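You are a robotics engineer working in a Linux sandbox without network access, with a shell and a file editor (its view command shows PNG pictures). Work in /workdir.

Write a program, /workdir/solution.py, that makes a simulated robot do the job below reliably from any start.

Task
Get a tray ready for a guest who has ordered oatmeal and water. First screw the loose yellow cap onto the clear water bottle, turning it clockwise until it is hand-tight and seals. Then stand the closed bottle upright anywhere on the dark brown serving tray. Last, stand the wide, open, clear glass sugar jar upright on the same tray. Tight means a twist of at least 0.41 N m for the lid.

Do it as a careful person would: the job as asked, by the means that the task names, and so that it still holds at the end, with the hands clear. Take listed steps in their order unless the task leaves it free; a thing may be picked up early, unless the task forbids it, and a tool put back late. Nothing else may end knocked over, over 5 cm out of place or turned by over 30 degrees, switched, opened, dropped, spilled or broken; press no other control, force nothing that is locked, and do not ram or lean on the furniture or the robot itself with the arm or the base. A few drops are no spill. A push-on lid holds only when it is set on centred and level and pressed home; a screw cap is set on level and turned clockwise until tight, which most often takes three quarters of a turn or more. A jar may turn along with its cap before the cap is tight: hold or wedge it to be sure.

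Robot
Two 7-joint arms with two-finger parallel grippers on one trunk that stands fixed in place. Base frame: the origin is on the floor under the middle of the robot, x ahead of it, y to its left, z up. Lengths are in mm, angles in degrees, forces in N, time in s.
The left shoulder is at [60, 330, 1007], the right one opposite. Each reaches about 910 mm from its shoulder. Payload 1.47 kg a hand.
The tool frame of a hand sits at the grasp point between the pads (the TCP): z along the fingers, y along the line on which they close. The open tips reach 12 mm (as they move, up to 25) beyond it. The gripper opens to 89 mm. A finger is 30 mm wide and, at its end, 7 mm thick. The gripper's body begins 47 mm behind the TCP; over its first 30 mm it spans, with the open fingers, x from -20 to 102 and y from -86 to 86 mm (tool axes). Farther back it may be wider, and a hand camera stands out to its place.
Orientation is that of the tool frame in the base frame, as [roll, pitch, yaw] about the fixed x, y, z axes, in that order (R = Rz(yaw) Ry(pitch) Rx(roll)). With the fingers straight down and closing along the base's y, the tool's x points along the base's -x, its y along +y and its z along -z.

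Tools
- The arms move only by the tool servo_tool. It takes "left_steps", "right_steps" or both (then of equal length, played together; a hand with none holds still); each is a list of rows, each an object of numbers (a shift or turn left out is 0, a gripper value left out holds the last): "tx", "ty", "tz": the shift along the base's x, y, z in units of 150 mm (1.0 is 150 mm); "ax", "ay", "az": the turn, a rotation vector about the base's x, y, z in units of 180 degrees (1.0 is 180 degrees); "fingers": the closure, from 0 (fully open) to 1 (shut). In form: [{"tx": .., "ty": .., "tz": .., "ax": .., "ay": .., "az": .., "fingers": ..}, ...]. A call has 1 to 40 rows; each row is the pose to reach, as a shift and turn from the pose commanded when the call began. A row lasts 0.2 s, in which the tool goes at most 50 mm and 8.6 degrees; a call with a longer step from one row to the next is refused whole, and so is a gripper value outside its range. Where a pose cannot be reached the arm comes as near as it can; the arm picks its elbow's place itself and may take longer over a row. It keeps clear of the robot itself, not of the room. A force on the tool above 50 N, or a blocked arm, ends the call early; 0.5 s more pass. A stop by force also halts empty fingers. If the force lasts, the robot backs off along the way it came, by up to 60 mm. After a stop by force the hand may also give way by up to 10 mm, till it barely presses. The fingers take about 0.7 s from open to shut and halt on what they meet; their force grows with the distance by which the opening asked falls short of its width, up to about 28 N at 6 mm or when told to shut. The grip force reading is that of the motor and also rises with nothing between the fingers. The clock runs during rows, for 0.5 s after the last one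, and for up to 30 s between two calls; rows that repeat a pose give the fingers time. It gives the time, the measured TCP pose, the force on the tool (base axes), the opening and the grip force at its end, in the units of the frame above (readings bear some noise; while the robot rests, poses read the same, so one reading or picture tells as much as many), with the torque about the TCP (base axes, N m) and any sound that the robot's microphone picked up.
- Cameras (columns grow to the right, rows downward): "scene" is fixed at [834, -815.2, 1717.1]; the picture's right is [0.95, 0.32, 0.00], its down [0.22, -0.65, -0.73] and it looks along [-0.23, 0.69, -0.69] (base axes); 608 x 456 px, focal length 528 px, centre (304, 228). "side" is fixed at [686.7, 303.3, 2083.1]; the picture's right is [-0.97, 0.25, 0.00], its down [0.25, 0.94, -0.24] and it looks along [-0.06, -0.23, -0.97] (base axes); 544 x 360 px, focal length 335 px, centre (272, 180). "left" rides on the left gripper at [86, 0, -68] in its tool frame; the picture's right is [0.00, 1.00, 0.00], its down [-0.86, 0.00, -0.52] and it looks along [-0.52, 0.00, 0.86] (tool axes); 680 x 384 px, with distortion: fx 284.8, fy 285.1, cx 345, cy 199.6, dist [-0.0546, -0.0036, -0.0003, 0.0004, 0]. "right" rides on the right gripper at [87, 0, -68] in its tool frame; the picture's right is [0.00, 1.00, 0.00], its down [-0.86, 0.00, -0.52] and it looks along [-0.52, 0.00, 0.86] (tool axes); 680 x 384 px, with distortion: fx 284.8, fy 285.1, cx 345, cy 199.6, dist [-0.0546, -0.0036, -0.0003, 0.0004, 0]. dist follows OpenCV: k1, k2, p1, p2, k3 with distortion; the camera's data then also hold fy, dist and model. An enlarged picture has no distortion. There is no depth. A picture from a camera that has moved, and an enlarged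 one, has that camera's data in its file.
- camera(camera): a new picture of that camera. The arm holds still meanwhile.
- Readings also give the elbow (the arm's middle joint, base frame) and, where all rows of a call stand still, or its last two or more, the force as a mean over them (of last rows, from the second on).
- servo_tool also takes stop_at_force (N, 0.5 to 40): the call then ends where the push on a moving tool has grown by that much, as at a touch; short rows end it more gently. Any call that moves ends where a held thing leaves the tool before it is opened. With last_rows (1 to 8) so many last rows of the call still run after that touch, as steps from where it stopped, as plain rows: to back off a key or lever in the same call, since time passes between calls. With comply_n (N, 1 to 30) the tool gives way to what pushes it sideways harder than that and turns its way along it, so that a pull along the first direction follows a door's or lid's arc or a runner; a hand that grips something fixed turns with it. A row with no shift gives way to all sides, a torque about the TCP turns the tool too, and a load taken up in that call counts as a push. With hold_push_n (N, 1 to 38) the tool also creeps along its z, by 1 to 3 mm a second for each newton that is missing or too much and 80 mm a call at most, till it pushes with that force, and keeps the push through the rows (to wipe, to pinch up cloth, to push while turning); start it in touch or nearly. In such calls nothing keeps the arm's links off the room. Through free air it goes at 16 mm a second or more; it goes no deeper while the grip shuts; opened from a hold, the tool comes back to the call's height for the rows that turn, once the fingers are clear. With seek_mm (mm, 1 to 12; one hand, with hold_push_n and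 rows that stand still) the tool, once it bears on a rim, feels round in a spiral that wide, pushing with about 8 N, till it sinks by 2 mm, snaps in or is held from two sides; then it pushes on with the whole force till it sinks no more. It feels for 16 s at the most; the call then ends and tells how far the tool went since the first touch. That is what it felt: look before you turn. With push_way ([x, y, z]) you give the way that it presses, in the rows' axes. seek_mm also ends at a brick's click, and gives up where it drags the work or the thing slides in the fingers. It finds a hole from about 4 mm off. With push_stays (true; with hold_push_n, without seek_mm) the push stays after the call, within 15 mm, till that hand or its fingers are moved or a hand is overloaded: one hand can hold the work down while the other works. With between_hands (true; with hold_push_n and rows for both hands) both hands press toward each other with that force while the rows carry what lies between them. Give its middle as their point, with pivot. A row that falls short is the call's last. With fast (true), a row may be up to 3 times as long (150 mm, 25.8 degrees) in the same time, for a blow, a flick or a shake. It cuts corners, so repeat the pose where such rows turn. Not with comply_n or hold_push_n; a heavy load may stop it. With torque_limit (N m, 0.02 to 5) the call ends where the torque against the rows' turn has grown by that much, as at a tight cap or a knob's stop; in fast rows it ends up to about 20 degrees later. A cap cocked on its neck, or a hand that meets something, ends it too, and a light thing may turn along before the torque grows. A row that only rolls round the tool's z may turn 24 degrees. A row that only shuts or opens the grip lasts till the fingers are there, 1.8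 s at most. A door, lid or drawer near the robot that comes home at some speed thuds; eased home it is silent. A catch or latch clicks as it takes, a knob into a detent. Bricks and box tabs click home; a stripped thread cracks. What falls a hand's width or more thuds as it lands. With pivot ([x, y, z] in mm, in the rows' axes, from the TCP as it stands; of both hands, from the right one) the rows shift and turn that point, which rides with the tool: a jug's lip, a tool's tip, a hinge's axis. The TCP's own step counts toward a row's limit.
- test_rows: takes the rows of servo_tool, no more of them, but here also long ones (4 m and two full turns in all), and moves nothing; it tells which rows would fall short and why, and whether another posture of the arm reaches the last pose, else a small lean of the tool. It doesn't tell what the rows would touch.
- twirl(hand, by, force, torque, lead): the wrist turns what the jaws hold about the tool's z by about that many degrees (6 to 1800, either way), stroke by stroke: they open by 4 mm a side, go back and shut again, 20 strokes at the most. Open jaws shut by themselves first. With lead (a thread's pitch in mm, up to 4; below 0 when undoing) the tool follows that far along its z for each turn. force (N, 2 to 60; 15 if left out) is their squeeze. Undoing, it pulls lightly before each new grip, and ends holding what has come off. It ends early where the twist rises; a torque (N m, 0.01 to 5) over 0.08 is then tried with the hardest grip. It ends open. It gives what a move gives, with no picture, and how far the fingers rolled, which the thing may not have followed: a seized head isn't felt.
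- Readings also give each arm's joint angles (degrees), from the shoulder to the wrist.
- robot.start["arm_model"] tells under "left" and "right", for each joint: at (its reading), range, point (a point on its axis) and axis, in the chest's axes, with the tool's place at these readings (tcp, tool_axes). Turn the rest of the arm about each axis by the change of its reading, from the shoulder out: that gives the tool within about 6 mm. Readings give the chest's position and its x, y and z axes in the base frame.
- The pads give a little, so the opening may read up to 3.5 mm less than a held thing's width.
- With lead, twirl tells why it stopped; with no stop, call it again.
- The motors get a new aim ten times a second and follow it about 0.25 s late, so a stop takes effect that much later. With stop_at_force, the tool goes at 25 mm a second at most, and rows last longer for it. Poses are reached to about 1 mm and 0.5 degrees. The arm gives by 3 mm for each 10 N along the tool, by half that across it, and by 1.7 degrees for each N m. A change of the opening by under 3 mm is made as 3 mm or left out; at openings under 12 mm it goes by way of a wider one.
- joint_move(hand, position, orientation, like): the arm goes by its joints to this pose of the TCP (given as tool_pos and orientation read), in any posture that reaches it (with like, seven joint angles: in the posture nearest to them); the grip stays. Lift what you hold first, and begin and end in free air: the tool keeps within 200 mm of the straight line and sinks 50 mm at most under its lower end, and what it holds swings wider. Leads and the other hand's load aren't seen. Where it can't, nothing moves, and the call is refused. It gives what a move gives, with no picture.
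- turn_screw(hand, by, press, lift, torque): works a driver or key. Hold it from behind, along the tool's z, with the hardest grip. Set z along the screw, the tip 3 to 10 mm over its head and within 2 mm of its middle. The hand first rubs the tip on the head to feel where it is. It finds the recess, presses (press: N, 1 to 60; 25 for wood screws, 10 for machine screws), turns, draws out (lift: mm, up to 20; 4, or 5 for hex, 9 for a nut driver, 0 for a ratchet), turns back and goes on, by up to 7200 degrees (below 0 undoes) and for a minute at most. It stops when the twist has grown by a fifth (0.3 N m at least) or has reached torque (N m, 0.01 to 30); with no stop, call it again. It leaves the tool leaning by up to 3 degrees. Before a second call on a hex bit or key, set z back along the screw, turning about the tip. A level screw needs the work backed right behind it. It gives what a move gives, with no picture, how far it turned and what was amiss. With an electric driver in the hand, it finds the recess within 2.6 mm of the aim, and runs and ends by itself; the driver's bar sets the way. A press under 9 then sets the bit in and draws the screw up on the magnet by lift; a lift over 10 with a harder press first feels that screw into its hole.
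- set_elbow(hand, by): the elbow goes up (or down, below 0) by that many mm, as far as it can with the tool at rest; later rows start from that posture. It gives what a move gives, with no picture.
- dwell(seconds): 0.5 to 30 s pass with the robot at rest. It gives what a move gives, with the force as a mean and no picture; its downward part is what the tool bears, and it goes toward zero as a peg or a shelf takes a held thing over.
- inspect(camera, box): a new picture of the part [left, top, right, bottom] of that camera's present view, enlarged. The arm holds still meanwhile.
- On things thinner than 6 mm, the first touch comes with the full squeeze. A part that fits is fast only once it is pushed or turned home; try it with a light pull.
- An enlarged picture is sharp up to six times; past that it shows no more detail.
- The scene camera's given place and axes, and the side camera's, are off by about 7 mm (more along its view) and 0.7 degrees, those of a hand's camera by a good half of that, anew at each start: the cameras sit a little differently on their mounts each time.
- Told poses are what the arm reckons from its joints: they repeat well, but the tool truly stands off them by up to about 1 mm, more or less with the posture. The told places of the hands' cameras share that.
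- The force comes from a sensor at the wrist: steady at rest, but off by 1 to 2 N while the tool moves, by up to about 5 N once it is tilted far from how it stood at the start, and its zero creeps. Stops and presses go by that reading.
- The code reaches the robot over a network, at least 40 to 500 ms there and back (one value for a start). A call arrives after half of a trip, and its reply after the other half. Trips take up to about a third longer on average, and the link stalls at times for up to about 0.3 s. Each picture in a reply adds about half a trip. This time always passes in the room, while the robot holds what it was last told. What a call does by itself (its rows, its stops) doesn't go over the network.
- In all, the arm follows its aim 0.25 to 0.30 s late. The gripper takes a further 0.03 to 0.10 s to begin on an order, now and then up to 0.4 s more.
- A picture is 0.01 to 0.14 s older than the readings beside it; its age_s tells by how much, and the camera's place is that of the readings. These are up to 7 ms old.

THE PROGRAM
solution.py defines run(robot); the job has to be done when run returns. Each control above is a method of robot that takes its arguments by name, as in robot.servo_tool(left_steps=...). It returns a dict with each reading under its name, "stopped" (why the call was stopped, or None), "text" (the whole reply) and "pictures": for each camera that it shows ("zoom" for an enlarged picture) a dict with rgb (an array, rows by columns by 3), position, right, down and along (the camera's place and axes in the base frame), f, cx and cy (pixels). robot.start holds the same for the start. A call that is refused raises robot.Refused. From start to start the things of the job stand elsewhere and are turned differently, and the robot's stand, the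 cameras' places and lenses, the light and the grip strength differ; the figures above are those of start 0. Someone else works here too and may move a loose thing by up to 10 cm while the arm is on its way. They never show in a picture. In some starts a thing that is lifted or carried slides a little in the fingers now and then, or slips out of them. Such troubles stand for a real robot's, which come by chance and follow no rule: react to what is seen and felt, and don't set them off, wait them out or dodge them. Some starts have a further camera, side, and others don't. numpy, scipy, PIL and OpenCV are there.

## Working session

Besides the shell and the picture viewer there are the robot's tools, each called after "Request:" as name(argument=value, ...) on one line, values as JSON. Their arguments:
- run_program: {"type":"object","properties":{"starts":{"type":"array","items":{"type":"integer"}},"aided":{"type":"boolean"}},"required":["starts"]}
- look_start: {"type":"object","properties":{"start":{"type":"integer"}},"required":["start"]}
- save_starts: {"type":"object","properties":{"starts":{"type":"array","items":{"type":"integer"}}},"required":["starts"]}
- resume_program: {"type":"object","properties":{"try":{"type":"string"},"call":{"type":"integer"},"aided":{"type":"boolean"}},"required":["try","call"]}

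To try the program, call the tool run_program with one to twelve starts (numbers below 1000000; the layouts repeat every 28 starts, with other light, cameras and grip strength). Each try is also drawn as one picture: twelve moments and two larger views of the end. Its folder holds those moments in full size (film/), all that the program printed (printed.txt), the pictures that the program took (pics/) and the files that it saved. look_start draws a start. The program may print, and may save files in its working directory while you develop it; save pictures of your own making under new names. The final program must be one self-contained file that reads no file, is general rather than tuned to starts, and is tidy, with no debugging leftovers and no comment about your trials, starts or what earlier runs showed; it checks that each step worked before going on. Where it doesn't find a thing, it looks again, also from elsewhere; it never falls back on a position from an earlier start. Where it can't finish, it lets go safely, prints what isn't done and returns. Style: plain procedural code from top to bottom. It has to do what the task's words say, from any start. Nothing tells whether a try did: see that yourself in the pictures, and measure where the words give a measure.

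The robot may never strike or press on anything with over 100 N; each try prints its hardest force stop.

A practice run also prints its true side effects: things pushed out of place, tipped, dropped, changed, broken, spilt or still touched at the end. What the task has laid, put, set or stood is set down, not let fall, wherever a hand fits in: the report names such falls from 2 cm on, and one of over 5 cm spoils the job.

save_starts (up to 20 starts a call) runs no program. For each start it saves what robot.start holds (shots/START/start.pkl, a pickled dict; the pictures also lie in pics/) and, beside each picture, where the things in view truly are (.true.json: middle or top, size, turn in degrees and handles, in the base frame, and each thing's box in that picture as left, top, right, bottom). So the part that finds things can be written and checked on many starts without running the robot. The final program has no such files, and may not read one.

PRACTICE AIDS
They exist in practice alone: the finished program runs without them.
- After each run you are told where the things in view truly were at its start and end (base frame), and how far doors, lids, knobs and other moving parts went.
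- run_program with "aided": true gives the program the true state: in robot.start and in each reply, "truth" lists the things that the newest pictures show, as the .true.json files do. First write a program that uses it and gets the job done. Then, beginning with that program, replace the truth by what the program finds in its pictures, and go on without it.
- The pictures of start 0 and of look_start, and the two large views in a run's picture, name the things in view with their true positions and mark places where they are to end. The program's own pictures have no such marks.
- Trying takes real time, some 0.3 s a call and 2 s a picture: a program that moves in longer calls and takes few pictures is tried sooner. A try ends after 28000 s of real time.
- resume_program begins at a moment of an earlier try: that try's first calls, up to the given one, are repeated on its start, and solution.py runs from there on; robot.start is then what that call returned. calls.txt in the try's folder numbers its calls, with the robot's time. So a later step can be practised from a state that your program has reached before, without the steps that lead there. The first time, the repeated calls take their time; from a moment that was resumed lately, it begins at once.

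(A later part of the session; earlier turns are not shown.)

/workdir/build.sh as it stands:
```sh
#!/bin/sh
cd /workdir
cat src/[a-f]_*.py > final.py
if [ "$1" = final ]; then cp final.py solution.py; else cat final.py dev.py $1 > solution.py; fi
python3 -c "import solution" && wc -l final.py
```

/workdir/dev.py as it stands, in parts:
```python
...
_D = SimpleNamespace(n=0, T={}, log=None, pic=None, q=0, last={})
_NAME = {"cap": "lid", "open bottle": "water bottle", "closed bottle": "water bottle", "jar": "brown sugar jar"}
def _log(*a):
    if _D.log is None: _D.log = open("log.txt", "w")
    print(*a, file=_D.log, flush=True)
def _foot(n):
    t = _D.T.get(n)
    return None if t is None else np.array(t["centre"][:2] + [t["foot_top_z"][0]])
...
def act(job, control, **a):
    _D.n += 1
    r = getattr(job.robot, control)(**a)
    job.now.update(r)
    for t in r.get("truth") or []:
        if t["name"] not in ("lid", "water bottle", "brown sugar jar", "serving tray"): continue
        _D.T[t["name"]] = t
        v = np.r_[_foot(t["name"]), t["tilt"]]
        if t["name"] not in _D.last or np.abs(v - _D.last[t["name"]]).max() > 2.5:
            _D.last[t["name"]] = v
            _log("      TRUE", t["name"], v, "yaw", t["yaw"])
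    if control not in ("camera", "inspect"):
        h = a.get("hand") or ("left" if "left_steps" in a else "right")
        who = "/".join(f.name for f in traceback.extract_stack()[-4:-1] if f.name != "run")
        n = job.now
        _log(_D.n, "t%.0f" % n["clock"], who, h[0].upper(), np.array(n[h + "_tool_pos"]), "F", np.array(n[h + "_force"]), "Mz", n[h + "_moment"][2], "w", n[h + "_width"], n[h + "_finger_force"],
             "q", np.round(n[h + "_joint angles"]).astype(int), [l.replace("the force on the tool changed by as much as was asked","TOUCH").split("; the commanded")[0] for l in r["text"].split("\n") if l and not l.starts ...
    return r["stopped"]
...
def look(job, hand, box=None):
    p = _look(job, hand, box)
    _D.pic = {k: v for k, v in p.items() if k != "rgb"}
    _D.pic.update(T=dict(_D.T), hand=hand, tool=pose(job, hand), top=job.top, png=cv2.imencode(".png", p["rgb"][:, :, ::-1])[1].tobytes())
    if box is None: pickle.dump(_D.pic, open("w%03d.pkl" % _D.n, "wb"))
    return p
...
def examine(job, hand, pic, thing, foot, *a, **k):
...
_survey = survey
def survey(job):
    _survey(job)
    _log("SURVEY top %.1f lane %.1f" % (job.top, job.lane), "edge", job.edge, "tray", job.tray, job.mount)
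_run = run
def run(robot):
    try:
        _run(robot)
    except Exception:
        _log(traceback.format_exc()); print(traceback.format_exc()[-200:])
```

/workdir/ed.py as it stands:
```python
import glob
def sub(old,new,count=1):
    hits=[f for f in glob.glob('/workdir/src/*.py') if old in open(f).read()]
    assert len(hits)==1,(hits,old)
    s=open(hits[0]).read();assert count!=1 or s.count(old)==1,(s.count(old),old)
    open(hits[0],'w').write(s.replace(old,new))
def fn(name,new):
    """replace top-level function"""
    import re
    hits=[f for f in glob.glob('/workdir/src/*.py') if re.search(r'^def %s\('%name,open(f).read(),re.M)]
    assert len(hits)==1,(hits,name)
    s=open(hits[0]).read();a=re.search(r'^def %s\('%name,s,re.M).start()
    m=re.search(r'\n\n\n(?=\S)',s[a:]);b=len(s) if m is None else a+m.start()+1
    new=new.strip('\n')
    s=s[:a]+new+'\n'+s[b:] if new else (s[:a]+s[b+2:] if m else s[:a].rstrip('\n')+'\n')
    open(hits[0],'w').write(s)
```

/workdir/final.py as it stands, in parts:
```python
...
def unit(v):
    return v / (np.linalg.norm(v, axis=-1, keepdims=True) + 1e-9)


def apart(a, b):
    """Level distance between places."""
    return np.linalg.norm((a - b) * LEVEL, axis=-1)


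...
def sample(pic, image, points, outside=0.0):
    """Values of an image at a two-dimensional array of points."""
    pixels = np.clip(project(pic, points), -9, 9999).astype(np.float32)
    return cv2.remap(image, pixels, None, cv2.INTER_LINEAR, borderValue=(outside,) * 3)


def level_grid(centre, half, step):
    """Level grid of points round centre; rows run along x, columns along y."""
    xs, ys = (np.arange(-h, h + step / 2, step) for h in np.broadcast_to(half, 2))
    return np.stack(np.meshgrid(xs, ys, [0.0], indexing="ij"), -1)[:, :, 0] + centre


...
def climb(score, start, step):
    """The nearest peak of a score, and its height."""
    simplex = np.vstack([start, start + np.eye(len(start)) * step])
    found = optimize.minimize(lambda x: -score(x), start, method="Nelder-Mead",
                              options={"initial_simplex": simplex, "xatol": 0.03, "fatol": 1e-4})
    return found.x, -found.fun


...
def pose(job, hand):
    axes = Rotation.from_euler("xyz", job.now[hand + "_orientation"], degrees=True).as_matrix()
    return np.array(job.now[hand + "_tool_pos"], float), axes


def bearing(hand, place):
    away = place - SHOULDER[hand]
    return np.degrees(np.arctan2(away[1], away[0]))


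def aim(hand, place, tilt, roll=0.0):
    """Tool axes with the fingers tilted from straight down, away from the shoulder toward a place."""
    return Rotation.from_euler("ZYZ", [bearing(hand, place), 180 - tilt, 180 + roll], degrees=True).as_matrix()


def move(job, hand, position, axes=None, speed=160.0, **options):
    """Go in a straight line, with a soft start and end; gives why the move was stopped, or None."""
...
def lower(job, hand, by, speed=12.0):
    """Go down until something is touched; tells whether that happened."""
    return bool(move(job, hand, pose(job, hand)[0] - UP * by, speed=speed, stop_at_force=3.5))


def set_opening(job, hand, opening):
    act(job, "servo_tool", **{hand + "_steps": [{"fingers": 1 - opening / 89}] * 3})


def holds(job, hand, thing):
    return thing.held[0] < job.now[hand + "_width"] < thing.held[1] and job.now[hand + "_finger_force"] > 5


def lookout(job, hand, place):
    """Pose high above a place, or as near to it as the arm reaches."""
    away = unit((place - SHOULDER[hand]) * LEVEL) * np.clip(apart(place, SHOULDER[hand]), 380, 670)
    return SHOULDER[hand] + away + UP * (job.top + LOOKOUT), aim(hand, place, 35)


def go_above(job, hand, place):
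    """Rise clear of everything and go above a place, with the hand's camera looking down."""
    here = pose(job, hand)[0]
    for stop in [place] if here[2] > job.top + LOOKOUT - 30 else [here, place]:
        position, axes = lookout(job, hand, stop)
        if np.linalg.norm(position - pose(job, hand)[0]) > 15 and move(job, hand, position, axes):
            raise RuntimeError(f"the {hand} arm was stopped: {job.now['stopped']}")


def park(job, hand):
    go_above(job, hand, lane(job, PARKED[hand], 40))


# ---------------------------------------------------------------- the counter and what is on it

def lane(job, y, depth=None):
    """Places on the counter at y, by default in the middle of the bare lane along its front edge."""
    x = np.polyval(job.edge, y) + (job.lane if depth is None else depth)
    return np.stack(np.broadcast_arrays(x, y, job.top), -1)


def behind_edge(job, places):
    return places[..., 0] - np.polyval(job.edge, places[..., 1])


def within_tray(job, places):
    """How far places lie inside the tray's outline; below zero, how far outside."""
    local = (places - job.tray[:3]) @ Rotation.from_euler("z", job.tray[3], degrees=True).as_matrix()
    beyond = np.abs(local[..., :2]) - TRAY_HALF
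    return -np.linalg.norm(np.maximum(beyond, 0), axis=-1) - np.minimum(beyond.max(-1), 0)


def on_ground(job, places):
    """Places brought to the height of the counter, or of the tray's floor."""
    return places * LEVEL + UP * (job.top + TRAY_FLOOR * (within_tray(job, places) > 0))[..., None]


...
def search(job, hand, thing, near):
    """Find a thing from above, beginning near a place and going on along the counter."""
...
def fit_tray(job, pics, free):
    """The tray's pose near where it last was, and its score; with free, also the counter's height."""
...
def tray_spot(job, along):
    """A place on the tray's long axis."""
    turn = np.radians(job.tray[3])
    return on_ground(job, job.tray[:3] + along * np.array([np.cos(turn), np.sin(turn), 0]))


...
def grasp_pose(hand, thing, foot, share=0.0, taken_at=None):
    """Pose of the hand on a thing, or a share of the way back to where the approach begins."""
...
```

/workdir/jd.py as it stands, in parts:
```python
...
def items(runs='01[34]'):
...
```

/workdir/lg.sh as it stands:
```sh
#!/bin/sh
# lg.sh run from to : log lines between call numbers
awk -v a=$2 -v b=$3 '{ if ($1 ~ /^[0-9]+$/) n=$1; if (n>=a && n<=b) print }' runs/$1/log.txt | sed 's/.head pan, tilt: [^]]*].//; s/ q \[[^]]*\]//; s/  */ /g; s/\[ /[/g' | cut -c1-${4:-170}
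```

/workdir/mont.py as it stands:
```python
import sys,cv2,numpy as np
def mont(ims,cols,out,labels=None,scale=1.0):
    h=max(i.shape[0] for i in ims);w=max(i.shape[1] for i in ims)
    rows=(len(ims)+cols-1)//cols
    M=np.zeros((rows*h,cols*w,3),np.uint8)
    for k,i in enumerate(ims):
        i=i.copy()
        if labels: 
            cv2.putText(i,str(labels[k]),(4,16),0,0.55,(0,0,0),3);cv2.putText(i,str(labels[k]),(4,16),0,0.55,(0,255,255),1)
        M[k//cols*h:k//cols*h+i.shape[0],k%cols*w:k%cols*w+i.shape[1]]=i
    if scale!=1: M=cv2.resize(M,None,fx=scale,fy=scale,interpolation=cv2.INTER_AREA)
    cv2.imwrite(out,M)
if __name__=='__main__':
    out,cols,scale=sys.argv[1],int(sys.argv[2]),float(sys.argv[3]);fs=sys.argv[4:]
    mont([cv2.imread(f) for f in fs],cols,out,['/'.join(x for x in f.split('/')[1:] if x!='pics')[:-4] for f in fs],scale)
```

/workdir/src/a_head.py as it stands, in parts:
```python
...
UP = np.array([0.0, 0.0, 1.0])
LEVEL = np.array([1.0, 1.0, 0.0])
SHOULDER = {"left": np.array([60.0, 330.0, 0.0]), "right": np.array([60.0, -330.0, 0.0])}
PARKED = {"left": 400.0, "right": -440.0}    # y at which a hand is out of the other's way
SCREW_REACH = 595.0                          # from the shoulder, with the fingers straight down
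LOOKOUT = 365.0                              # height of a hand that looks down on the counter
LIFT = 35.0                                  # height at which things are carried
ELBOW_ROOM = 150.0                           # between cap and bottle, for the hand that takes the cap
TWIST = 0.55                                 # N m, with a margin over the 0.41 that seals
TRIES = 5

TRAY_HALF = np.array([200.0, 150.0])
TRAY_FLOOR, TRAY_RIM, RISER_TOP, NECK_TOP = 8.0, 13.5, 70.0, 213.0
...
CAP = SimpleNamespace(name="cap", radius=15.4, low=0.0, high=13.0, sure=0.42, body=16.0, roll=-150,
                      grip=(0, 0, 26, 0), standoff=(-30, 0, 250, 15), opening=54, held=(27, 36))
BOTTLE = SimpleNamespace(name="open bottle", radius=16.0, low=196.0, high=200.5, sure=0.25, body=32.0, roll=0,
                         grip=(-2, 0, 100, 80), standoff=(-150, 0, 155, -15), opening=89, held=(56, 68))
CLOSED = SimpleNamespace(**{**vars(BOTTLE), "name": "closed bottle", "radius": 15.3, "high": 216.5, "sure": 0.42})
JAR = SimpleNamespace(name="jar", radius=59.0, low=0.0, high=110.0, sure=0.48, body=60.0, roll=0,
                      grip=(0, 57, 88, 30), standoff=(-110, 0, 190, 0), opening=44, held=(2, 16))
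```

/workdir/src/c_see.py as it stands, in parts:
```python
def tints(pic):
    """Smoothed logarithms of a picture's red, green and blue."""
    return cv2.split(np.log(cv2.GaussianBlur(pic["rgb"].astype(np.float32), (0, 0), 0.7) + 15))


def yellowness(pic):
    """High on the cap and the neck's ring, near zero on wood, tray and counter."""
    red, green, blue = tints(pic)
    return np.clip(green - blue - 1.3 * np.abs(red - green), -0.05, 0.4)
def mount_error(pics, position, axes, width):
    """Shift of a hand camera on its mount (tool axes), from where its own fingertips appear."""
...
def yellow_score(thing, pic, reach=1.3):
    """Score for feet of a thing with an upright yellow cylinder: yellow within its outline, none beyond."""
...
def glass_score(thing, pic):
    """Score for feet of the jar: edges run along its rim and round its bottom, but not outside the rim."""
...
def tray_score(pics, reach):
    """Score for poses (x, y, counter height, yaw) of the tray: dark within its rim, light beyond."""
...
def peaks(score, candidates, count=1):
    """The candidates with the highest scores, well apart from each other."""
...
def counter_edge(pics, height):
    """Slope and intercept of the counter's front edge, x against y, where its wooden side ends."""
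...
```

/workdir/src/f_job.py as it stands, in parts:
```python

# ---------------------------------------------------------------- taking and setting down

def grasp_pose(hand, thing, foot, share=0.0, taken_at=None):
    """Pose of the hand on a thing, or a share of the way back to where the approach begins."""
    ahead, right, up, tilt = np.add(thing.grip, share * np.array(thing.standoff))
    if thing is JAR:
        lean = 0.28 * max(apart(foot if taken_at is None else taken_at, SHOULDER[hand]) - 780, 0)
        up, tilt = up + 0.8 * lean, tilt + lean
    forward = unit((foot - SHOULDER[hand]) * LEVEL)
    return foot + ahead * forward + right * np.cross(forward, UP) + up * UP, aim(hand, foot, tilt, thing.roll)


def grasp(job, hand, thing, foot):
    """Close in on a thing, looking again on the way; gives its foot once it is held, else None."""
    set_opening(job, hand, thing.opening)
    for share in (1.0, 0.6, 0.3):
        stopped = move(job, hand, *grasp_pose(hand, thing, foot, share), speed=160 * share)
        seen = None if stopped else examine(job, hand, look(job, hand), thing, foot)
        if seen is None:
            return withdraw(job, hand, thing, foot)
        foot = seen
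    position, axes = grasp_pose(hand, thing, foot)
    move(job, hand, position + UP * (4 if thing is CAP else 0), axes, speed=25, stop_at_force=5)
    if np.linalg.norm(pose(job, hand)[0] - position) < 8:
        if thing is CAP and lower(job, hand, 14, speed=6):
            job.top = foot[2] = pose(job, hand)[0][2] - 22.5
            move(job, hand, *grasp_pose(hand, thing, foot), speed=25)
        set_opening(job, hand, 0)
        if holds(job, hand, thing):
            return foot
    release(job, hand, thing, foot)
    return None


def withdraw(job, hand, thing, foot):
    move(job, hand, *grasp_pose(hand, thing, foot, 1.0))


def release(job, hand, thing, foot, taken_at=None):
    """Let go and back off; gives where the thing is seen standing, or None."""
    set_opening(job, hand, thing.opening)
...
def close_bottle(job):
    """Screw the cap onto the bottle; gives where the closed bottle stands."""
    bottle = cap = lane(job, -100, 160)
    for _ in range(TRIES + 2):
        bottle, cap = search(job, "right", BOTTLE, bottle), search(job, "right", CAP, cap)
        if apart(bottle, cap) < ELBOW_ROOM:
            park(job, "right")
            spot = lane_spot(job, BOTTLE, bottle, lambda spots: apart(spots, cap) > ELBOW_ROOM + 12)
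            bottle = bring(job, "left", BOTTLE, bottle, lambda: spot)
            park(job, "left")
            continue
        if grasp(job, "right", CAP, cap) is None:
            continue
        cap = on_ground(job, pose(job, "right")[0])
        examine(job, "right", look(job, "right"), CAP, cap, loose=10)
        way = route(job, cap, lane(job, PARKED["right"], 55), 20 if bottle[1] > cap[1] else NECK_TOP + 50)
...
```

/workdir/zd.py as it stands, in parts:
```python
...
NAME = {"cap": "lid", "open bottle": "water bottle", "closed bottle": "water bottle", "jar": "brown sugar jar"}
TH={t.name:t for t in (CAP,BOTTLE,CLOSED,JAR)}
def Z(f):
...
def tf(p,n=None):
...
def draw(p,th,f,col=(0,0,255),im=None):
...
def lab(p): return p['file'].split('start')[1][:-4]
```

```bash
cd /workdir && cat > t1.py <<'E'
from zd import *
ims=[];L=[]
for f in ['25/w054','25/z055','25/z056','12/z009','2/z027','2/z081','2/z080','2/w079']:
    p=Z('runs/014_start%s.pkl'%f); im=p['rgb'][:,:,::-1].copy()
    if 'thing' in p: draw(p,TH[p['thing']],tf(p),im=im)
    s=min(400/im.shape[1],300/im.shape[0]);ims.append(cv2.resize(im,None,fx=s,fy=s,interpolation=cv2.INTER_AREA));L.append(f)
mont(ims,4,'m1.png',L)
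E
python3 t1.py; ./lg.sh 014_start25 50 66 140
```

```text
50 t64 search/go_above/move R [553.9 40.9 1234.6] F [-0.3 0.2 0.6] Mz -0.03 w 88.8 0.0 
52 SEE examine right open bottle ok q 0.59 [644.1 41.5 869.5] exp [1. -1.5 0. ] err [0.1 0.5 -0.5]
53 t67 search/go_above/move R [560.9 -126. 1233.8] F [-0.3 -0.2 0.2] Mz 0.0 w 88.8 0.1 
55 SEE examine right cap NONE q 0.26 [671.3 154.7 869.5] exp [-0.5 6.3 0. ] err [40.3 68.7 -0.5]
56 SEE examine right cap NONE q 0.21 [627.8 85.7 869.5] exp [-2. -2.7 0. ] err [-3.2 -0.3 -0.5]
57 t71 park/go_above/move R [637.8 -440.1 1235.6] F [-0.3 0.1 0.2] Mz 0.0 w 88.8 0.1 
58 t74 search/go_above/move L [553.6 41.2 1235.4] F [0.6 -1.3 0.4] Mz 0.06 w 88.8 0.3 
60 SEE examine left open bottle ok q 0.58 [646.1 39.1 869.5] exp [1. 1.7 0. ] err [2.1 -1.9 -0.5]
61 t76 bring/grasp/set_opening L [553.8 41.4 1234.9] F [0.7 -1.3 0. ] Mz 0.06 w 88.8 0.0 
62 t78 bring/grasp/move L [510.3 107. 1123.8] F [1.4 -2.5 0. ] Mz 0.21 w 88.8 0.0 
64 SEE examine left open bottle ok q 0.61 [647.1 39. 869.5] exp [1.1 -0.2 0. ] err [3.1 -2. -0.5]
65 t80 bring/grasp/move L [564.4 79. 1063.5] F [1.4 -2.7 -0.2] Mz 0.25 w 88.8 0.1 
```

View /workdir/m1.png

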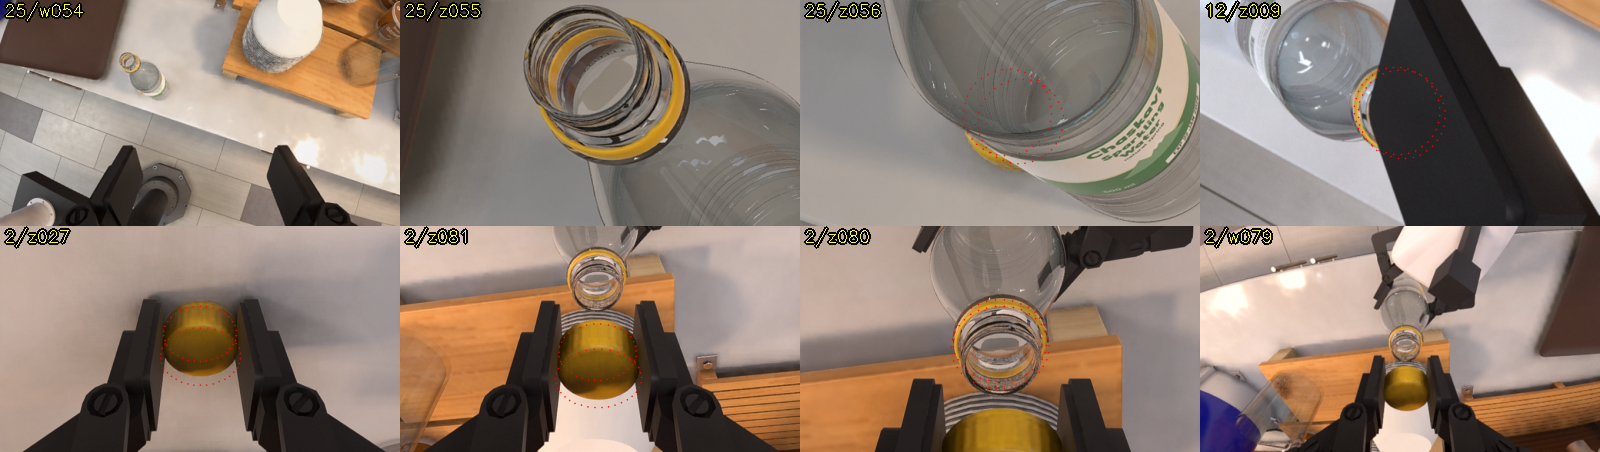

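```bash
cd /workdir && grep TRUE runs/014_start25/log.txt | head -14 | sed 's/  */ /g'; python3 - <<'E'
import glob,json,collections
C=collections.defaultdict(collections.Counter)
for d in sorted(glob.glob('shots/*')):
    seen={}
    for f in glob.glob(d+'/pics/*.true.json'):
        j=json.load(open(f)); 
        for t in (j if isinstance(j,list) else j.get('things',[])):
            if t['name'] in('lid','water bottle','brown sugar jar','serving tray'): seen[t['name']]=t
    for n,t in seen.items(): C[n][str(t['size'])]+=1
for n in C: print(n,dict(C[n]))
print(seen['lid'])
E
cat > t2.py <<'E'
from zd import *
P=[]
for f in sorted(glob.glob('runs/014_*/z*.pkl')):
    p=pickle.load(open(f,'rb'))
    if p['thing']=='cap' and apart(tf(p),p['foot'])<16 and np.linalg.norm(p['position']-tf(p))<140: P.append(Z(f))
for p in P:
    t=tf(p)
    def sc(x):
        th=SimpleNamespace(radius=x[2],low=0,high=x[3]);s=S;CAP.radius,CAP.high=x[2],x[3]
        return S(t+[x[0],x[1],0])[0]
    S=yellow_score(CAP,p,0.6)
    x,q=max((climb(sc,np.array([a,0,15.4,12.]),1.0) for a in (-3,0,3)),key=lambda r:r[1])
    print(lab(p),x,'%.2f'%q,'hang %.0f'%(p['tool'][0][2]-t[2]))
E
python3 t2.py
```

```text
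 TRUE water bottle [ 659. -258. 870. 0.] yaw -42.0
 TRUE serving tray [714. 423. 870. 0.] yaw 101.0
 TRUE brown sugar jar [ 889. -425. 940. 0.] yaw -71.0
 TRUE lid [ 652. -127. 870. 0.] yaw -177.0
 TRUE water bottle [ 659. -258. 878. 0.] yaw -41.0
 TRUE water bottle [ 654. -158. 877. 0.] yaw -36.0
 TRUE lid [ 652. -111. 870. 0.] yaw -174.0
 TRUE water bottle [649. -59. 879. 0.] yaw -30.0
 TRUE lid [642. -13. 870. 0.] yaw -168.0
 TRUE water bottle [644. 41. 878. 0.] yaw -23.0
 TRUE lid [631. 86. 870. 0.] yaw -161.0
 TRUE water bottle [644. 41. 870. 0.] yaw -23.0
 TRUE water bottle [645. 40. 905. 0.] yaw -22.0
 TRUE water bottle [655. -76. 904. 0.] yaw -31.0
water bottle {'[64.0, 64.0, 213.0]': 40}
serving tray {'[400.0, 300.0, 18.0]': 40}
brown sugar jar {'[120.0, 116.0, 110.0]': 40}
lid {'[32.0, 32.0, 13.0]': 25}
{'name': 'lid', 'centre': [565.0, -126.0, 866.0], 'size': [32.0, 32.0, 13.0], 'yaw': -173.0, 'tilt': 0, 'foot_top_z': [860.0, 873.0], 'box': [186, 212, 207, 230]}Traceback (most recent call last):
  File "/workdir/t2.py", line 5, in <module>
    if p['thing']=='cap' and apart(tf(p),p['foot'])<16 and np.linalg.norm(p['position']-tf(p))<140: P.append(Z(f))
                             ~~~~~^^^^^^^^^^^^^^^^^
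  File "<string>", line 51, in apart
TypeError: unsupported operand type(s) for -: 'NoneType' and 'float'
```

```bash
cd /workdir && sed -i "s/if p\['thing'\]=='cap' and apart/if p['thing']=='cap' and tf(p) is not None and apart/" t2.py && python3 t2.py; grep -h SURVEY runs/014_*/log.txt | sed 's/.*{//; s/array//g'
```

```text
0/z027 [-1.5  0.5 15.  10.8] 0.67 hang 26
0/z052 [-1.3  0.7 15.  10.9] 0.66 hang 26
0/z103 [-1.5  0.3 15.2 11. ] 0.70 hang 24
1/z066 [-1.7 -0.2 14.9 11.3] 0.66 hang 26
1/z093 [-1.4  1.  15.2 10.7] 0.66 hang 23
12/z061 [-1.3  0.5 15.2 10.6] 0.68 hang 26
12/z088 [-1.5  1.3 15.  11.9] 0.63 hang 26
13/z027 [-1.4 -0.7 15.4 10.6] 0.68 hang 25
13/z080 [-1.3 -0.6 15.4 10.9] 0.69 hang 26
19/z043 [-2.4 -0.6 14.6 11.8] 0.68 hang 25
2/z027 [-2.9  0.  14.8 10.8] 0.68 hang 25
2/z081 [-2.9  0.3 14.8 11.3] 0.72 hang 15
25/z106 [-1.2 -0.  15.3 10.5] 0.67 hang 26
3/z027 [-0.2  0.5 15.4 10.7] 0.68 hang 27
3/z078 [-0.4  0.3 15.3 11. ] 0.64 hang 26
4/z032 [-1.3  0.9 15.2 10.9] 0.69 hang 26
4/z085 [-1.5  0.5 15.1 11.6] 0.70 hang 26
5/z063 [ 0.   1.1 15.5 10.3] 0.68 hang 27
5/z114 [-2.4  0.2 15.3 10.8] 0.66 hang 26
'left': ([ 3.5, -2.8, -2.5]), 'right': ([ 4.1,  5.4, -3.9])}
'left': ([-1.2,  1.5, -4.1]), 'right': ([-4.2, -1.9,  5.4])}
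'left': ([-7. ,  1.9,  9.8]), 'right': ([ 0.6,  3.7, -3.8])}
'left': ([-1.4,  3.3,  4. ]), 'right': ([ 0.8, -3.5,  7.5])}
'left': ([-6.6,  4.5, -0.3]), 'right': ([-3.5,  1.2,  4.6])}
'left': ([ 1.3,  2.3, -2.1]), 'right': ([-6.1, -1.3, -3. ])}
'left': ([-0.3, -1.3,  0.9]), 'right': ([-2.4, -0.8,  0.4])}
'left': ([-4.8,  5.3,  2.8]), 'right': ([-3.6, -2.2,  4.6])}
'left': ([ 0.1,  0.7, -0.5]), 'right': ([  1.9,   2.3, -10.8])}
'left': ([-0.6,  1.1,  0.2]), 'right': ([-5.5, -1.3,  0.6])}
```

```bash
cd /workdir && cat > t2.py <<'E'
from zd import *
P=[]
for f in sorted(glob.glob('runs/014_*/z*.pkl')):
    p=pickle.load(open(f,'rb'))
    if p['thing']=='cap' and tf(p) is not None and apart(tf(p),p['foot'])<16 and np.linalg.norm(p['position']-tf(p))<210: P.append(Z(f))
for CAP.radius,CAP.low,CAP.high in [(15.4,0,13),(15.2,0,11),(15.2,-1,10),(15.3,-1.5,9.5)]:
    A=[];B=[]
    for p in P:
        t=tf(p);S=yellow_score(CAP,p)
        if np.linalg.norm(p['position']-t)<140:
            b=peaks(S,[level_grid(t+UP*u,14,1) for u in range(-10,11,2)])[0]
            A.append(climb(lambda x:S(x)[0],b,.7)[0]-t)
        else:
            b=peaks(S,level_grid(t,14,1))[0];B.append(climb(lambda x:S(np.r_[x,t[2]])[0],b[:2],.7)[0]-t[:2])
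    print(CAP.radius,CAP.low,CAP.high,'hand',np.mean(A,0),np.std(A,0),'near',np.mean(B,0),np.std(B,0))
E
python3 t2.py;  grep -h -B1 "SEE.*right cap.*exp \[ *[-0-9.]* *[-0-9.]* *-\?[1-9]" runs/014_*/log.txt | grep -A1 "open bottle" | sed 's/.*right//; s/ok q.*err/err/' | paste - - - | sed 's/  */ /g'
```

```text
15.4 0 13 hand [ 0.5  0.2 -3.2] [1.2 0.5 1.4] near [-1.6  0.3] [0.7 0.6]
15.2 0 11 hand [-2.2  0.5  0.8] [1.1 0.9 1.4] near [-0.7  0.2] [1.3 0.6]
15.2 -1 10 hand [-2.6  0.5  2.1] [1.4 0.8 1.7] near [-0.2  0.2] [1.2 0.6]
15.3 -1.5 9.5 hand [-1.7  0.5  1.8] [1.1 0.7 1.4] near [0.3 0.3] [1.  0.5]
 open bottle err [2. 1.2 0.8]	 cap err [2.2 2.3 0.8]	--
 open bottle err [-0.2 0.9 0. ]	 cap err [ 2.5 0.2 -4.4]	--
 open bottle err [-0.3 -0.6 0.1]	 cap err None	--
 open bottle err [ 0.4 0.5 -0.1]	 cap err [ 2.2 -0.1 -4.1]	--
 open bottle err [0.3 1.2 0.1]	 cap err [-0. 0.7 0.1]	--
 open bottle err [ 1.4 -0.6 -0.2]	 cap err [ 0.4 1. -2.2]	--
 open bottle err [ 1.6 -2.7 0.7]	 cap err [ 0.2 -1. 0.7]	--
 open bottle err [-0.1 0. -0.7]	 cap err [ 0.1 -0.3 -2.7]	--
 open bottle err [1.4 0.2 0.7]	 cap err [2.7 0.3 0.7]	--
 open bottle err [ 0.2 -0.1 -1.1]	 cap err [-0.4 0.3 -3.4]	--
 open bottle err [2.2 1.9 0.5]	 cap err [2.3 0.3 0.5]	--
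 open bottle err [0.8 0.8 0.7]	 cap err [ 1.2 0.5 -2.4]	--
 open bottle err [0.1 2.3 1.3]	 cap err None	--
 open bottle err [ 0.9 -0.1 0.3]	 cap err [ 2.3 0.4 -3.9]	--
 open bottle err [ 0.7 0.6 -0.3]	 cap err [ 0.5 0.7 -0.3]	--
 open bottle err [1.9 0.3 0.5]	 cap err [-2.8 0.3 -0.9]	
```

```bash
cd /workdir && cat > t2.py <<'E'
from zd import *
import re
def sag(pic,hand,thing,foot):
    drops = np.arange(0.0, 45, 1.5)
    if thing is JAR:
        s=glass_score(thing, pic);b=peaks(s, [level_grid(foot - UP * down, 12, 1.5) for down in drops])[0]
        return foot[2] - b[2],s(b)[0]
    front = foot + thing.radius * unit((pic["position"] - foot) * LEVEL)
    y=sample(pic, yellowness(pic), [front + np.outer(thing.low - drops, UP)])[0]
    d=drops[y>0.3].max(initial=0)
    return d,y[drops>d+3].max(initial=0)
for d in sorted(glob.glob('runs/01[34]_*')):
    out=[]
    for l in open(d+'/log.txt'):
        m=re.search(r'^(\d+).*bring/carry/move (.) .* w (\S+)',l)
        if not m: continue
        try: p=Z(d+'/w%03d.pkl'%(int(m[1])+1))
        except: continue
        th=BOTTLE if float(m[3])>30 else JAR
        t=tf(p,NAME[th.name]);pos,ax=p['tool'];h=p['hand']
        foot=t.copy()
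        for _ in range(3): foot=foot+pos-grasp_pose(h,th,foot,taken_at=SHOULDER[h])[0]
        s,q=sag(p,h,th,foot)
        out.append('%s%.0f/%.0f(%.1f)'%('j' if th is JAR else '',s,foot[2]-t[2],q))
    if out: print(d[5:],*out)
E
python3 t2.py | sed 's/(0\./(./g'; cat > t3.py <<'E'
from zd import *
import json
out=[]
for d in sorted(glob.glob('shots/*'),key=lambda d:int(d[6:])):
    S=pickle.load(open(d+'/start.pkl','rb'));T=None
    for f in glob.glob(d+'/pics/*.true.json'):
        j=json.load(open(f))
        for t in (j if isinstance(j,list) else j.get('things',[])):
            if t['name']=='serving tray': T=t
    job=SimpleNamespace(top=T['foot_top_z'][0]);job.tray=np.r_[T['centre'][:2],job.top,T['yaw']]+[40,-50,0,0]
    f,q=fit_tray(job,[S['pictures']['scene']],False)
    out.append('%s:%.2f/%.0f'%(d[6:],q,np.hypot(*(f[:2]-T['centre'][:2]))))
print(*out)
E
python3 t3.py
```

```text
013_start0 0/1(.0) 0/1(.0) 0/1(.0) 0/1(.0) 2/2(.1) 0/2(.1) 0/2(.1) 2/2(.1)
014_start0 0/-0(.0) 0/0(.0) 0/0(.0) 28/33(.0) 28/34(.0) 0/42(.1) 0/39(.1) 0/39(.1)
014_start1 0/1(.0) 0/2(.0) 26/30(.0) 36/41(.0) 36/41(.0) 34/41(.0) 0/39(.1)
014_start12 0/-0(.0) 0/0(.0) 0/-0(.0) 0/0(.1) 0/-0(.0) 0/0(.1) 0/-0(.1) 0/0(.0) j0/1(.4) j15/1(.4) j2/0(.4) j2/0(.5) j0/0(.5) j0/0(.5) j2/1(.5) j2/1(.5) j2/1(.4) j0/-0(.4) j4/-0(.4)
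014_start13 0/-1(.0) 0/0(.0) 0/0(.0) 0/-0(.0) 0/-0(.0) 0/-1(.0) 0/0(.0) 0/0(.0) 0/-0(.0) 0/-0(.0) j4/2(.4) j3/1(.4) j0/-1(.5) j0/0(.4) j2/2(.4) j3/1(.5) j2/1(.5) j8/1(.4) j3/0(.4) j2/0(.4) j2/0(.4) j0/1(.4)
014_start19 33/35(.0) 33/35(.0) 33/35(.0) 33/35(.0) 33/35(.0)
014_start2 26/27(.0) 26/27(.0) 26/28(.0) 26/28(.0) 4/7(.0) 4/6(.0) 4/6(.0) 4/6(.0) 9/10(.0) 14/14(.0) j3/1(.5) j16/1(.5) j4/-0(.5) j3/0(.5) j2/-0(.5) j3/0(.5) j3/1(.6) j2/2(.4) j4/-0(.4) j0/0(.5) j0/1(.4)
014_start25 26/26(.0) 24/27(.0) 26/26(.0) 24/26(.0) 0/-1(.0) 0/-1(.0)
014_start3 0/0(.0) 0/1(.0) 0/1(.0) 0/1(.0) 0/0(.0) 0/1(.0) 0/1(.0) 0/1(.0) j3/3(.4) j2/0(.5) j3/3(.4) j3/2(.4) j2/1(.5) j3/2(.5) j3/4(.5) j3/2(.5)
014_start4 0/-0(.0) 0/1(.0) 0/1(.0) 0/1(.0) 0/1(.0) 0/1(.0) 0/0(.0) 0/1(.0) 0/1(.0) 0/1(.0) j3/2(.5) j0/1(.5) j2/2(.5) j2/1(.5) j2/1(.4) j2/1(.5) j0/1(.6) j2/1(.6) j8/2(.4) j6/0(.4) j3/2(.5) j2/2(.5)
014_start5 0/-0(.0) 0/-1(.0) 0/-1(.0) 0/1(.0) 0/1(.0) 0/1(.0) 0/2(.0) 0/1(.0) 0/2(.0) 0/1(.0) 0/1(.0) j3/3(.4) j26/2(.4) j4/2(.4) j4/1(.4) j6/2(.5) j3/3(.5) j6/2(.5) j0/2(.5) j2/1(.5) j2/1(.5) j2/1(.5) j2/1(.5)
0:0.65/16 1:0.69/23 2:0.26/27 3:0.37/16 4:0.58/27 5:0.37/21 6:0.53/40 7:0.58/6 8:0.79/3 9:0.79/13 10:0.75/7 11:0.64/23 12:0.61/21 13:0.53/14 14:0.79/3 15:0.51/17 16:0.48/9 17:0.65/11 18:0.56/7 19:0.67/38 20:0.73/23 21:0.68/14 22:0.86/7 23:0.36/21 24:0.63/9 25:0.78/22 26:0.51/6 27:0.47/15 28:0.67/25 29:0.47/17 30:0.51/34 31:0.77/18 32:0.79/14 33:0.62/32 34:0.42/24 35:0.69/8 36:0.56/26 37:0.58/15 38:0.68/39 39:0.57/7
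```

```bash
cd /workdir && cat > t3.py <<'E'
from zd import *
import re
for d in sorted(glob.glob('runs/01[34]_*')):
    out=[]
    for l in open(d+'/log.txt'):
        m=re.search(r'^(\d+).*bring/lower/move L .* w (\S+)',l)
        if not m: continue
        try: p=Z(d+'/w%03d.pkl'%(int(m[1])-1))
        except: continue
        if p['tool'][0][1]<120: continue
        T=p['T']['serving tray'];tr=np.r_[T['centre'][:2],p['top'],T['yaw']]
        job=SimpleNamespace(top=p['top'],tray=tr+[40,-60,0,0])
        f,q=fit_tray(job,[p],False)
        out.append('%s q%.2f true%.2f stale%.2f err %.0f %.0f|'%('b' if float(m[2])>30 else 'j',q,tray_score([p],6)(tr)[0],tray_score([p],6)(job.tray)[0],np.hypot(*(f-tr)[:2]),(f-tr)[3]))
    if out: print(d[5:],*out)
E
python3 t3.py
```

```text
014_start0 b q0.30 true0.19 stale0.02 err 241 -57|
014_start12 b q0.29 true0.12 stale0.01 err 80 4| j q0.45 true0.38 stale0.05 err 5 -0|
014_start13 b q0.10 true0.13 stale0.03 err 119 54| j q0.41 true0.38 stale0.00 err 9 -0|
014_start2 b q0.23 true0.11 stale0.00 err 102 -89| j q0.44 true0.38 stale0.02 err 7 -0|
014_start3 b q0.25 true0.09 stale0.02 err 87 -1|
014_start4 b q0.30 true0.08 stale0.06 err 72 -13| j q0.22 true0.36 stale0.01 err 21 1|
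014_start5 b q0.25 true0.11 stale0.05 err 218 11| j q0.37 true0.40 stale0.00 err 92 1|
```

```bash
cd /workdir && python3 - <<'E'
from ed import *
fn('go_above','''
def go_above(job, hand, place):
    """Rise clear of everything and go above a place, with the elbow up and the camera looking down."""
    here = pose(job, hand)[0]
    for stop in [place] if here[2] > job.top + LOOKOUT - 50 else [here, place]:
        position, axes = lookout(job, hand, stop)
        swing = float(bearing(hand, position) * -np.sign(SHOULDER[hand][1]))
        try:
            stopped = act(job, "joint_move", hand=hand, position=position.tolist(), like=[swing, 0, 0, 100, 0, 45, 0],
                          orientation=Rotation.from_matrix(axes).as_euler("xyz", degrees=True).tolist())
        except job.robot.Refused:
            stopped = move(job, hand, position, axes)
        if stopped:
            raise RuntimeError(f"the {hand} arm was stopped: {stopped}")
''')
fn('fit_tray','''
def find_tray(job, level_known=True):
    """Look at the tray from above and note its pose, which begins with the middle of its foot."""
    for y in (330, 470, 220):
        go_above(job, "left", lane(job, y, 80))
        pic = look(job, "left")
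        poses = np.mgrid[-150:151:15, -240:241:15, 0:1, -30:150:6].reshape(4, -1).T + np.r_[lane(job, y, 160), 0]
        job.tray = peaks(tray_score(pic, 15), poses)[0]
        for score in (tray_score(pic, 6), tray_score(pic, 2)):
            job.tray, quality = climb(lambda x: score(x)[0], job.tray, 4.0)
        if quality > 0.35:
            return
    raise RuntimeError("the tray is not to be seen")
'''.replace(', level_known=True',''))
fn('tray_score','''
def tray_score(pic, reach):
    """Score for poses (x, y, z, yaw) of the tray: dark within its rim, light beyond."""
    image = tints(pic)[0]
    along = np.linspace(-0.8, 0.8, 12)
    normals = np.repeat([1, 1j, -1, -1j], len(along))
    square = normals * (1 + 1j * np.tile(along, 4))
    rim = square.real * TRAY_HALF[0] + 1j * square.imag * TRAY_HALF[1]

    def score(poses):
        poses = np.reshape(poses, (-1, 1, 4))
        sides = [(rim + k * normals) * np.exp(1j * np.radians(poses[..., 3])) for k in (-reach, reach)]
        inner, outer = (poses[..., :3] + np.dstack([s.real, s.imag, np.full(s.shape, TRAY_RIM)]) for s in sides)
        step = np.nan_to_num(sample(pic, image, outer, np.nan) - sample(pic, image, inner, np.nan))
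        return np.clip((step - 0.1) / 0.6, 0, 1).mean(1)
    return score
''')
fn('survey','''
def survey(job):
    """Find the counter's edge and height, how the hands' cameras sit, the tray and the bare lane."""
    first = [job.now["pictures"][hand] for hand in SHOULDER]
    job.edge = counter_edge(first, job.top)
    for hand, y, before in zip(SHOULDER, (330, -130), first):
        go_above(job, hand, lane(job, y, 80))
        job.mount[hand] = mount_error([before, look(job, hand)], *pose(job, hand), job.now[hand + "_width"])

    find_tray(job)
    job.top = job.tray[2]
    job.edge = counter_edge(first, job.top)

    pic = look(job, "right")
    grid = level_grid(lane(job, -130, 180) + UP * RISER_TOP, [160, 340], 4)
    red, _, blue = (sample(pic, tint, grid) for tint in tints(pic))
    wood = ndimage.binary_opening((red - blue > 0.45) & (red > np.median(red) - 0.25), np.ones((10, 10)))
    job.lane = behind_edge(job, grid[wood]).min(initial=200) / 2 - 5
''')
fn('lane_spot','''
def lane_spot(job, thing, near, fits=lambda spots: True):
    """The nearest place on the lane that the left hand reaches, is clear of the tray and fits a further need."""
    for depth in np.linspace(job.lane, thing.body + 12, 4):
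        spots = lane(job, np.arange(-320.0, 320.0, 5), depth)
        clear = (within_tray(job, spots) < -thing.body - 15) & (apart(spots, SHOULDER["left"]) < 840) & fits(spots)
        if clear.any():
            return spots[clear][apart(spots[clear], near).argmin()]
    raise RuntimeError(f"there is no room on the counter for the {thing.name}")
''')
sub('LIFT = 35.0                                  # height at which things are carried','LOW_LIFT, RIM_LIFT = 24.0, 38.0              # heights at which things are carried')
open('src/f_job.py','w').write('''

# ---------------------------------------------------------------- taking and setting down

def grasp_pose(hand, thing, foot, share=0.0, taken_at=None):
    """Pose of the hand on a thing, or a share of the way back to where the approach begins."""
    ahead, right, up, tilt = np.add(thing.grip, share * np.array(thing.standoff))
    if thing is JAR:
        lean = 0.28 * max(apart(foot if taken_at is None else taken_at, SHOULDER[hand]) - 780, 0)
        up, tilt = up + 0.8 * lean, tilt + lean
    forward = unit((foot - SHOULDER[hand]) * LEVEL)
    return foot + ahead * forward + right * np.cross(forward, UP) + up * UP, aim(hand, foot, tilt, thing.roll)


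def hanging(job, hand, thing, taken_at):
    """Where the foot of the thing in a hand is, if it hasn't slid."""
    foot = position = pose(job, hand)[0]
    for _ in range(4):
        foot = foot + position - grasp_pose(hand, thing, foot, 0.0, taken_at)[0]
    return foot


def sag(job, hand, thing, foot):
    """How far a held thing has slid down in the fingers: the jar by its outline, the bottle by its ring."""
    pic = look(job, hand)
    drops = np.arange(0, 45, 1.5)
    if thing is JAR:
        return foot[2] - peaks(glass_score(thing, pic), [level_grid(foot - UP * drop, 12, 1.5) for drop in drops])[0][2]
    front = foot + thing.radius * unit((pic["position"] - foot) * LEVEL)
    return drops[sample(pic, yellowness(pic), [front + np.outer(thing.low - drops, UP)])[0] > 0.3].max(initial=0)


def grasp(job, hand, thing, foot):
    """Close in on a thing, looking again on the way; gives its foot once it is held, else None."""
    set_opening(job, hand, thing.opening)
    for share in (1.0, 0.6, 0.3):
        stopped = move(job, hand, *grasp_pose(hand, thing, foot, share), speed=160 * share)
        seen = None if stopped else examine(job, hand, look(job, hand), thing, foot)
        if seen is None:
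            move(job, hand, *grasp_pose(hand, thing, foot, 1.0))
            return None
        foot = seen
    position, axes = grasp_pose(hand, thing, foot)
    move(job, hand, position + UP * (4 if thing is CAP else 0), axes, speed=25, stop_at_force=5)
    if np.linalg.norm(pose(job, hand)[0] - position) < 8:
        if thing is CAP and lower(job, hand, 14, speed=6):
            foot[2] = pose(job, hand)[0][2] - TIPS
            move(job, hand, *grasp_pose(hand, thing, foot), speed=25)
        set_opening(job, hand, 0)
        if holds(job, hand, thing):
            return foot
    release(job, hand, thing, foot)
    return None


def take(job, hand, thing, near):
    """Find a thing and grasp it; gives where it stands."""
    for attempt in range(TRIES):
        if attempt or np.linalg.norm(pose(job, hand)[0] - grasp_pose(hand, thing, near, 1.0)[0]) > 50:
            near = search(job, hand, thing, near)
        foot = grasp(job, hand, thing, near)
        if foot is not None:
            return foot
    raise RuntimeError(f"the {thing.name} could not be grasped")


def release(job, hand, thing, taken_at):
    """Let go and back off; gives where the thing is seen standing, or None."""
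    foot = hanging(job, hand, thing, taken_at)
    set_opening(job, hand, thing.opening)
    for share in (0.5, 1.0):
        move(job, hand, *grasp_pose(hand, thing, foot, share, taken_at), speed=120 * share)
    return examine(job, hand, look(job, hand), thing, on_ground(job, foot))


def route(job, start, end, lift):
    """Short legs that take a thing from where it stands to above another place, by the lane."""
    corners = [start, start + UP * lift]
    if within_tray(job, start) < 0 and behind_edge(job, start) > job.lane + 25:
        way_out = lane(job, start[1])
        corners += [np.r_[way_out[:2], start[2] + lift], way_out + UP * lift]
    corners.append(np.r_[end[:2], job.top + lift])
    return [foot for a, b in zip(corners, corners[1:])
            for foot in np.linspace(a, b, int(np.linalg.norm(b - a) / 130 + 1.95))[1:]]


def carry(job, hand, thing, start, end, lift):
    """Carry a held thing to above a place; tells whether it arrived.

    Where it slides down or touches something, the way ends, unless the thing can't stand there:
    over the tray's rim or the riser's edge it is raised and carried on."""
    legs, raised = route(job, start, end, lift), 0
    rise(job, hand, 4)
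    while legs:
        position, axes = grasp_pose(hand, thing, legs[0] + UP * raised, 0.0, start)
        stopped = move(job, hand, position, axes, speed=25, stop_at_force=2.5)
        if not holds(job, hand, thing):
            return False
        foot = hanging(job, hand, thing, start)
        over_riser = start[2] > job.top + 40 and behind_edge(job, foot) > job.lane + 15
        over_rim = -thing.body - 5 < within_tray(job, foot) < thing.body + 15
        if not stopped and (thing is CAP or over_riser or sag(job, hand, thing, foot) < 11 + raised):
            legs.pop(0)
        elif (over_rim or over_riser) and apart(foot, start) > 10 and raised < 60:
            rise(job, hand, 30)
            raised += 30
        else:
            return False
    return True


def set_down(job, hand, thing, taken_at):
    """Lower a carried thing until it stands and let go; gives where it is seen standing, or None."""
    if holds(job, hand, thing):
        lower(job, hand, hanging(job, hand, thing, taken_at)[2] - job.top + 8)
    return release(job, hand, thing, taken_at)


def bring(job, hand, thing, near, goal):
    """Take a thing and stand it at a goal; gives where it is then seen standing."""
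    for _ in range(TRIES):
        start = take(job, hand, thing, near)
        carry(job, hand, thing, start, goal, RIM_LIFT if within_tray(job, np.array([start, goal])).max() > 0 else LOW_LIFT)
        near = hanging(job, hand, thing, start)
        seen = set_down(job, hand, thing, start)
        if seen is not None:
            near = seen
            if apart(seen, goal) < 20:
                return seen
    raise RuntimeError(f"the {thing.name} could not be brought to its place")


def serve(job, thing, foot, along):
    """Stand a thing on the tray, and see from above that it is well within the rim."""
    for _ in range(TRIES):
        foot = bring(job, "left", thing, foot, tray_spot(job, along))
        find_tray(job)
        if within_tray(job, foot) > thing.body + 15:
            return
    raise RuntimeError(f"the {thing.name} does not stand on the tray")


# ---------------------------------------------------------------- the cap

def hold_bottle(job, bottle):
    """Hold the bottle where it stands within the right hand's reach; gives that place."""
    for _ in range(TRIES):
        start = take(job, "left", BOTTLE, bottle)
        if apart(start, SHOULDER["right"]) < SCREW_REACH:
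            return start
        spot = lane_spot(job, BOTTLE, start, lambda spots: apart(spots, SHOULDER["right"]) < SCREW_REACH - 10)
        carry(job, "left", BOTTLE, start, spot, RIM_LIFT if within_tray(job, start) > 0 else LOW_LIFT)
        bottle = on_ground(job, hanging(job, "left", BOTTLE, start))
        set_down(job, "left", BOTTLE, start)
    raise RuntimeError("the bottle could not be brought within the right hand's reach")


def seat_cap(job, bottle):
    """Set the held cap on the held bottle; tells whether it has sunk over the neck."""
    neck = bottle + UP * NECK_TOP
    move(job, "right", *grasp_pose("right", CAP, neck + UP * 22), speed=80)
    pic = look(job, "right")
    ring = examine(job, "right", pic, BOTTLE, bottle)
    cap = examine(job, "right", pic, CAP, neck + UP * 24, loose=14)
    if ring is None or cap is None:
        return False
    hang = pose(job, "right")[0] - cap
    move(job, "right", np.r_[ring[:2], neck[2] + 3] + hang, speed=25, stop_at_force=4)
    lower(job, "right", 18, speed=6)
    act(job, "servo_tool", right_steps=[{}] * 5, hold_push_n=5, seek_mm=5)
    if pose(job, "right")[0][2] - hang[2] > neck[2] - 6:
        return False
    set_opening(job, "right", 46)
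    move(job, "right", *grasp_pose("right", CAP, ring + UP * (NECK_TOP - 6.5)), speed=25)
    return True


def tighten(job):
    """Turn the seated cap clockwise; tells whether it ran down its thread and then bears the twist."""
    act(job, "twirl", hand="right", by=900, force=20, torque=TWIST, lead=3)
    slack = job.now["right_moment"][2]
    set_opening(job, "right", 0)
    for _ in range(20 if job.now["fingers rolled"] > 120 else 0):
        act(job, "servo_tool", right_steps=[{"az": -1 / 180}] * 3)
        if holds(job, "right", CAP) and job.now["right_moment"][2] - slack >= TWIST:
            return True
    return False


def screw_on(job, bottle):
    """Take the held cap to the held bottle and screw it on; tells whether it is tight, else it is lost."""
    beside = bottle + 50 * unit((pose(job, "right")[0] - bottle) * LEVEL)
    move(job, "right", *grasp_pose("right", CAP, beside + UP * (NECK_TOP + 25)), speed=120)
    for _ in range(TRIES):
        if not holds(job, "right", CAP):
            return False
        if seat_cap(job, bottle):
            if tighten(job):
                return True
            act(job, "twirl", hand="right", by=-450, force=30, lead=-3)
            set_opening(job, "right", 0)
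    raise RuntimeError("the cap does not take the thread")


def close_bottle(job):
    """Screw the cap onto the bottle; gives where the closed bottle stands."""
    bottle = cap = lane(job, -100, 160)
    for _ in range(2 * TRIES):
        bottle, cap = search(job, "right", BOTTLE, bottle), search(job, "right", CAP, cap)
        if apart(bottle, cap) < ELBOW_ROOM:
            park(job, "right")
            spot = lane_spot(job, BOTTLE, bottle, lambda spots: apart(spots, cap) > ELBOW_ROOM + 12)
            bottle = bring(job, "left", BOTTLE, bottle, spot)
            park(job, "left")
            continue
        start = grasp(job, "right", CAP, cap)
        if start is None:
            continue
        job.top += start[2] - cap[2]
        lift = LOW_LIFT if bottle[1] > start[1] else NECK_TOP + 40
        if not carry(job, "right", CAP, start, lane(job, PARKED["right"], 65), lift):
            cap = hanging(job, "right", CAP, start)
            set_down(job, "right", CAP, start)
            continue
        bottle = hold_bottle(job, bottle)
        tight = screw_on(job, bottle)
        cap = pose(job, "right")[0]
        set_opening(job, "right", CAP.opening)
        rise(job, "right", 40)
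        park(job, "right")
        release(job, "left", CLOSED, bottle)
        if tight:
            return bottle
        park(job, "left")
    raise RuntimeError("the cap could not be brought to the bottle")


# ---------------------------------------------------------------- the job

def let_go(job, hand):
    """Set down what a hand holds, open it and draw it back."""
    if job.now[hand + "_finger_force"] > 5 and job.now[hand + "_width"] > 2:
        lower(job, hand, pose(job, hand)[0][2] - job.top, speed=25)
        set_opening(job, hand, min(job.now[hand + "_width"] + 30, 89))
        position, axes = pose(job, hand)
        move(job, hand, position - 70 * axes[:, 2] + UP * 40, speed=40)


def run(robot):
    job = SimpleNamespace(robot=robot, now=dict(robot.start), mount=dict.fromkeys(SHOULDER, np.zeros(3)), top=865.0)
    to_do = ["screw the cap onto the bottle", "stand the bottle on the tray", "stand the jar on the tray"]
    try:
        survey(job)
        bottle = close_bottle(job)
        to_do.pop(0)

        find_tray(job)
        serve(job, CLOSED, bottle, 95)
        to_do.pop(0)

        jar = bring(job, "right", JAR, lane(job, -380, 240), lane_spot(job, JAR, lane(job, -20)))
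        park(job, "right")
        find_tray(job)
        serve(job, JAR, jar, -60)
    except (RuntimeError, robot.Refused) as trouble:
        print(f"Not done: {', '.join(to_do)}. Reason: {trouble}.")
        for hand in ("right", "left"):
            let_go(job, hand)
''')
sub('''def set_opening(''','''def rise(job, hand, by):
    move(job, hand, pose(job, hand)[0] + UP * by, speed=40)


def set_opening(''')
sub('TRIES = 5','TIPS = 22.5                                  # how far the fingers reach beyond the TCP, opened for the cap\nTRIES = 5')
E
python3 - <<'E'
s=open('/workdir/dev.py').read()
s=s.replace('''    r = getattr(job.robot, control)(**a)
''','''    try:
        r = getattr(job.robot, control)(**a)
    except job.robot.Refused as e:
        _log(_D.n, "REFUSED", control, e); raise
''')
s=s.replace('''_run = run
''','''_sag = sag
def sag(job, hand, thing, foot):
    r = _sag(job, hand, thing, foot)
    t = _foot(_NAME[thing.name])
    if r > 4 or (t is not None and foot[2] - t[2] > 4): _log("   SAG", thing.name, r, None if t is None else round(foot[2] - t[2]))
    return r
_find_tray = find_tray
def find_tray(job):
    _find_tray(job)
    _log("TRAY", job.tray, "q %.2f" % tray_score(dict(_D.pic, rgb=job.now["pictures"]["left"]["rgb"]), 2)(job.tray)[0])
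_run = run
''')
open('/workdir/dev.py','w').write(s)
E
./build.sh
```

```text
668 final.py
```

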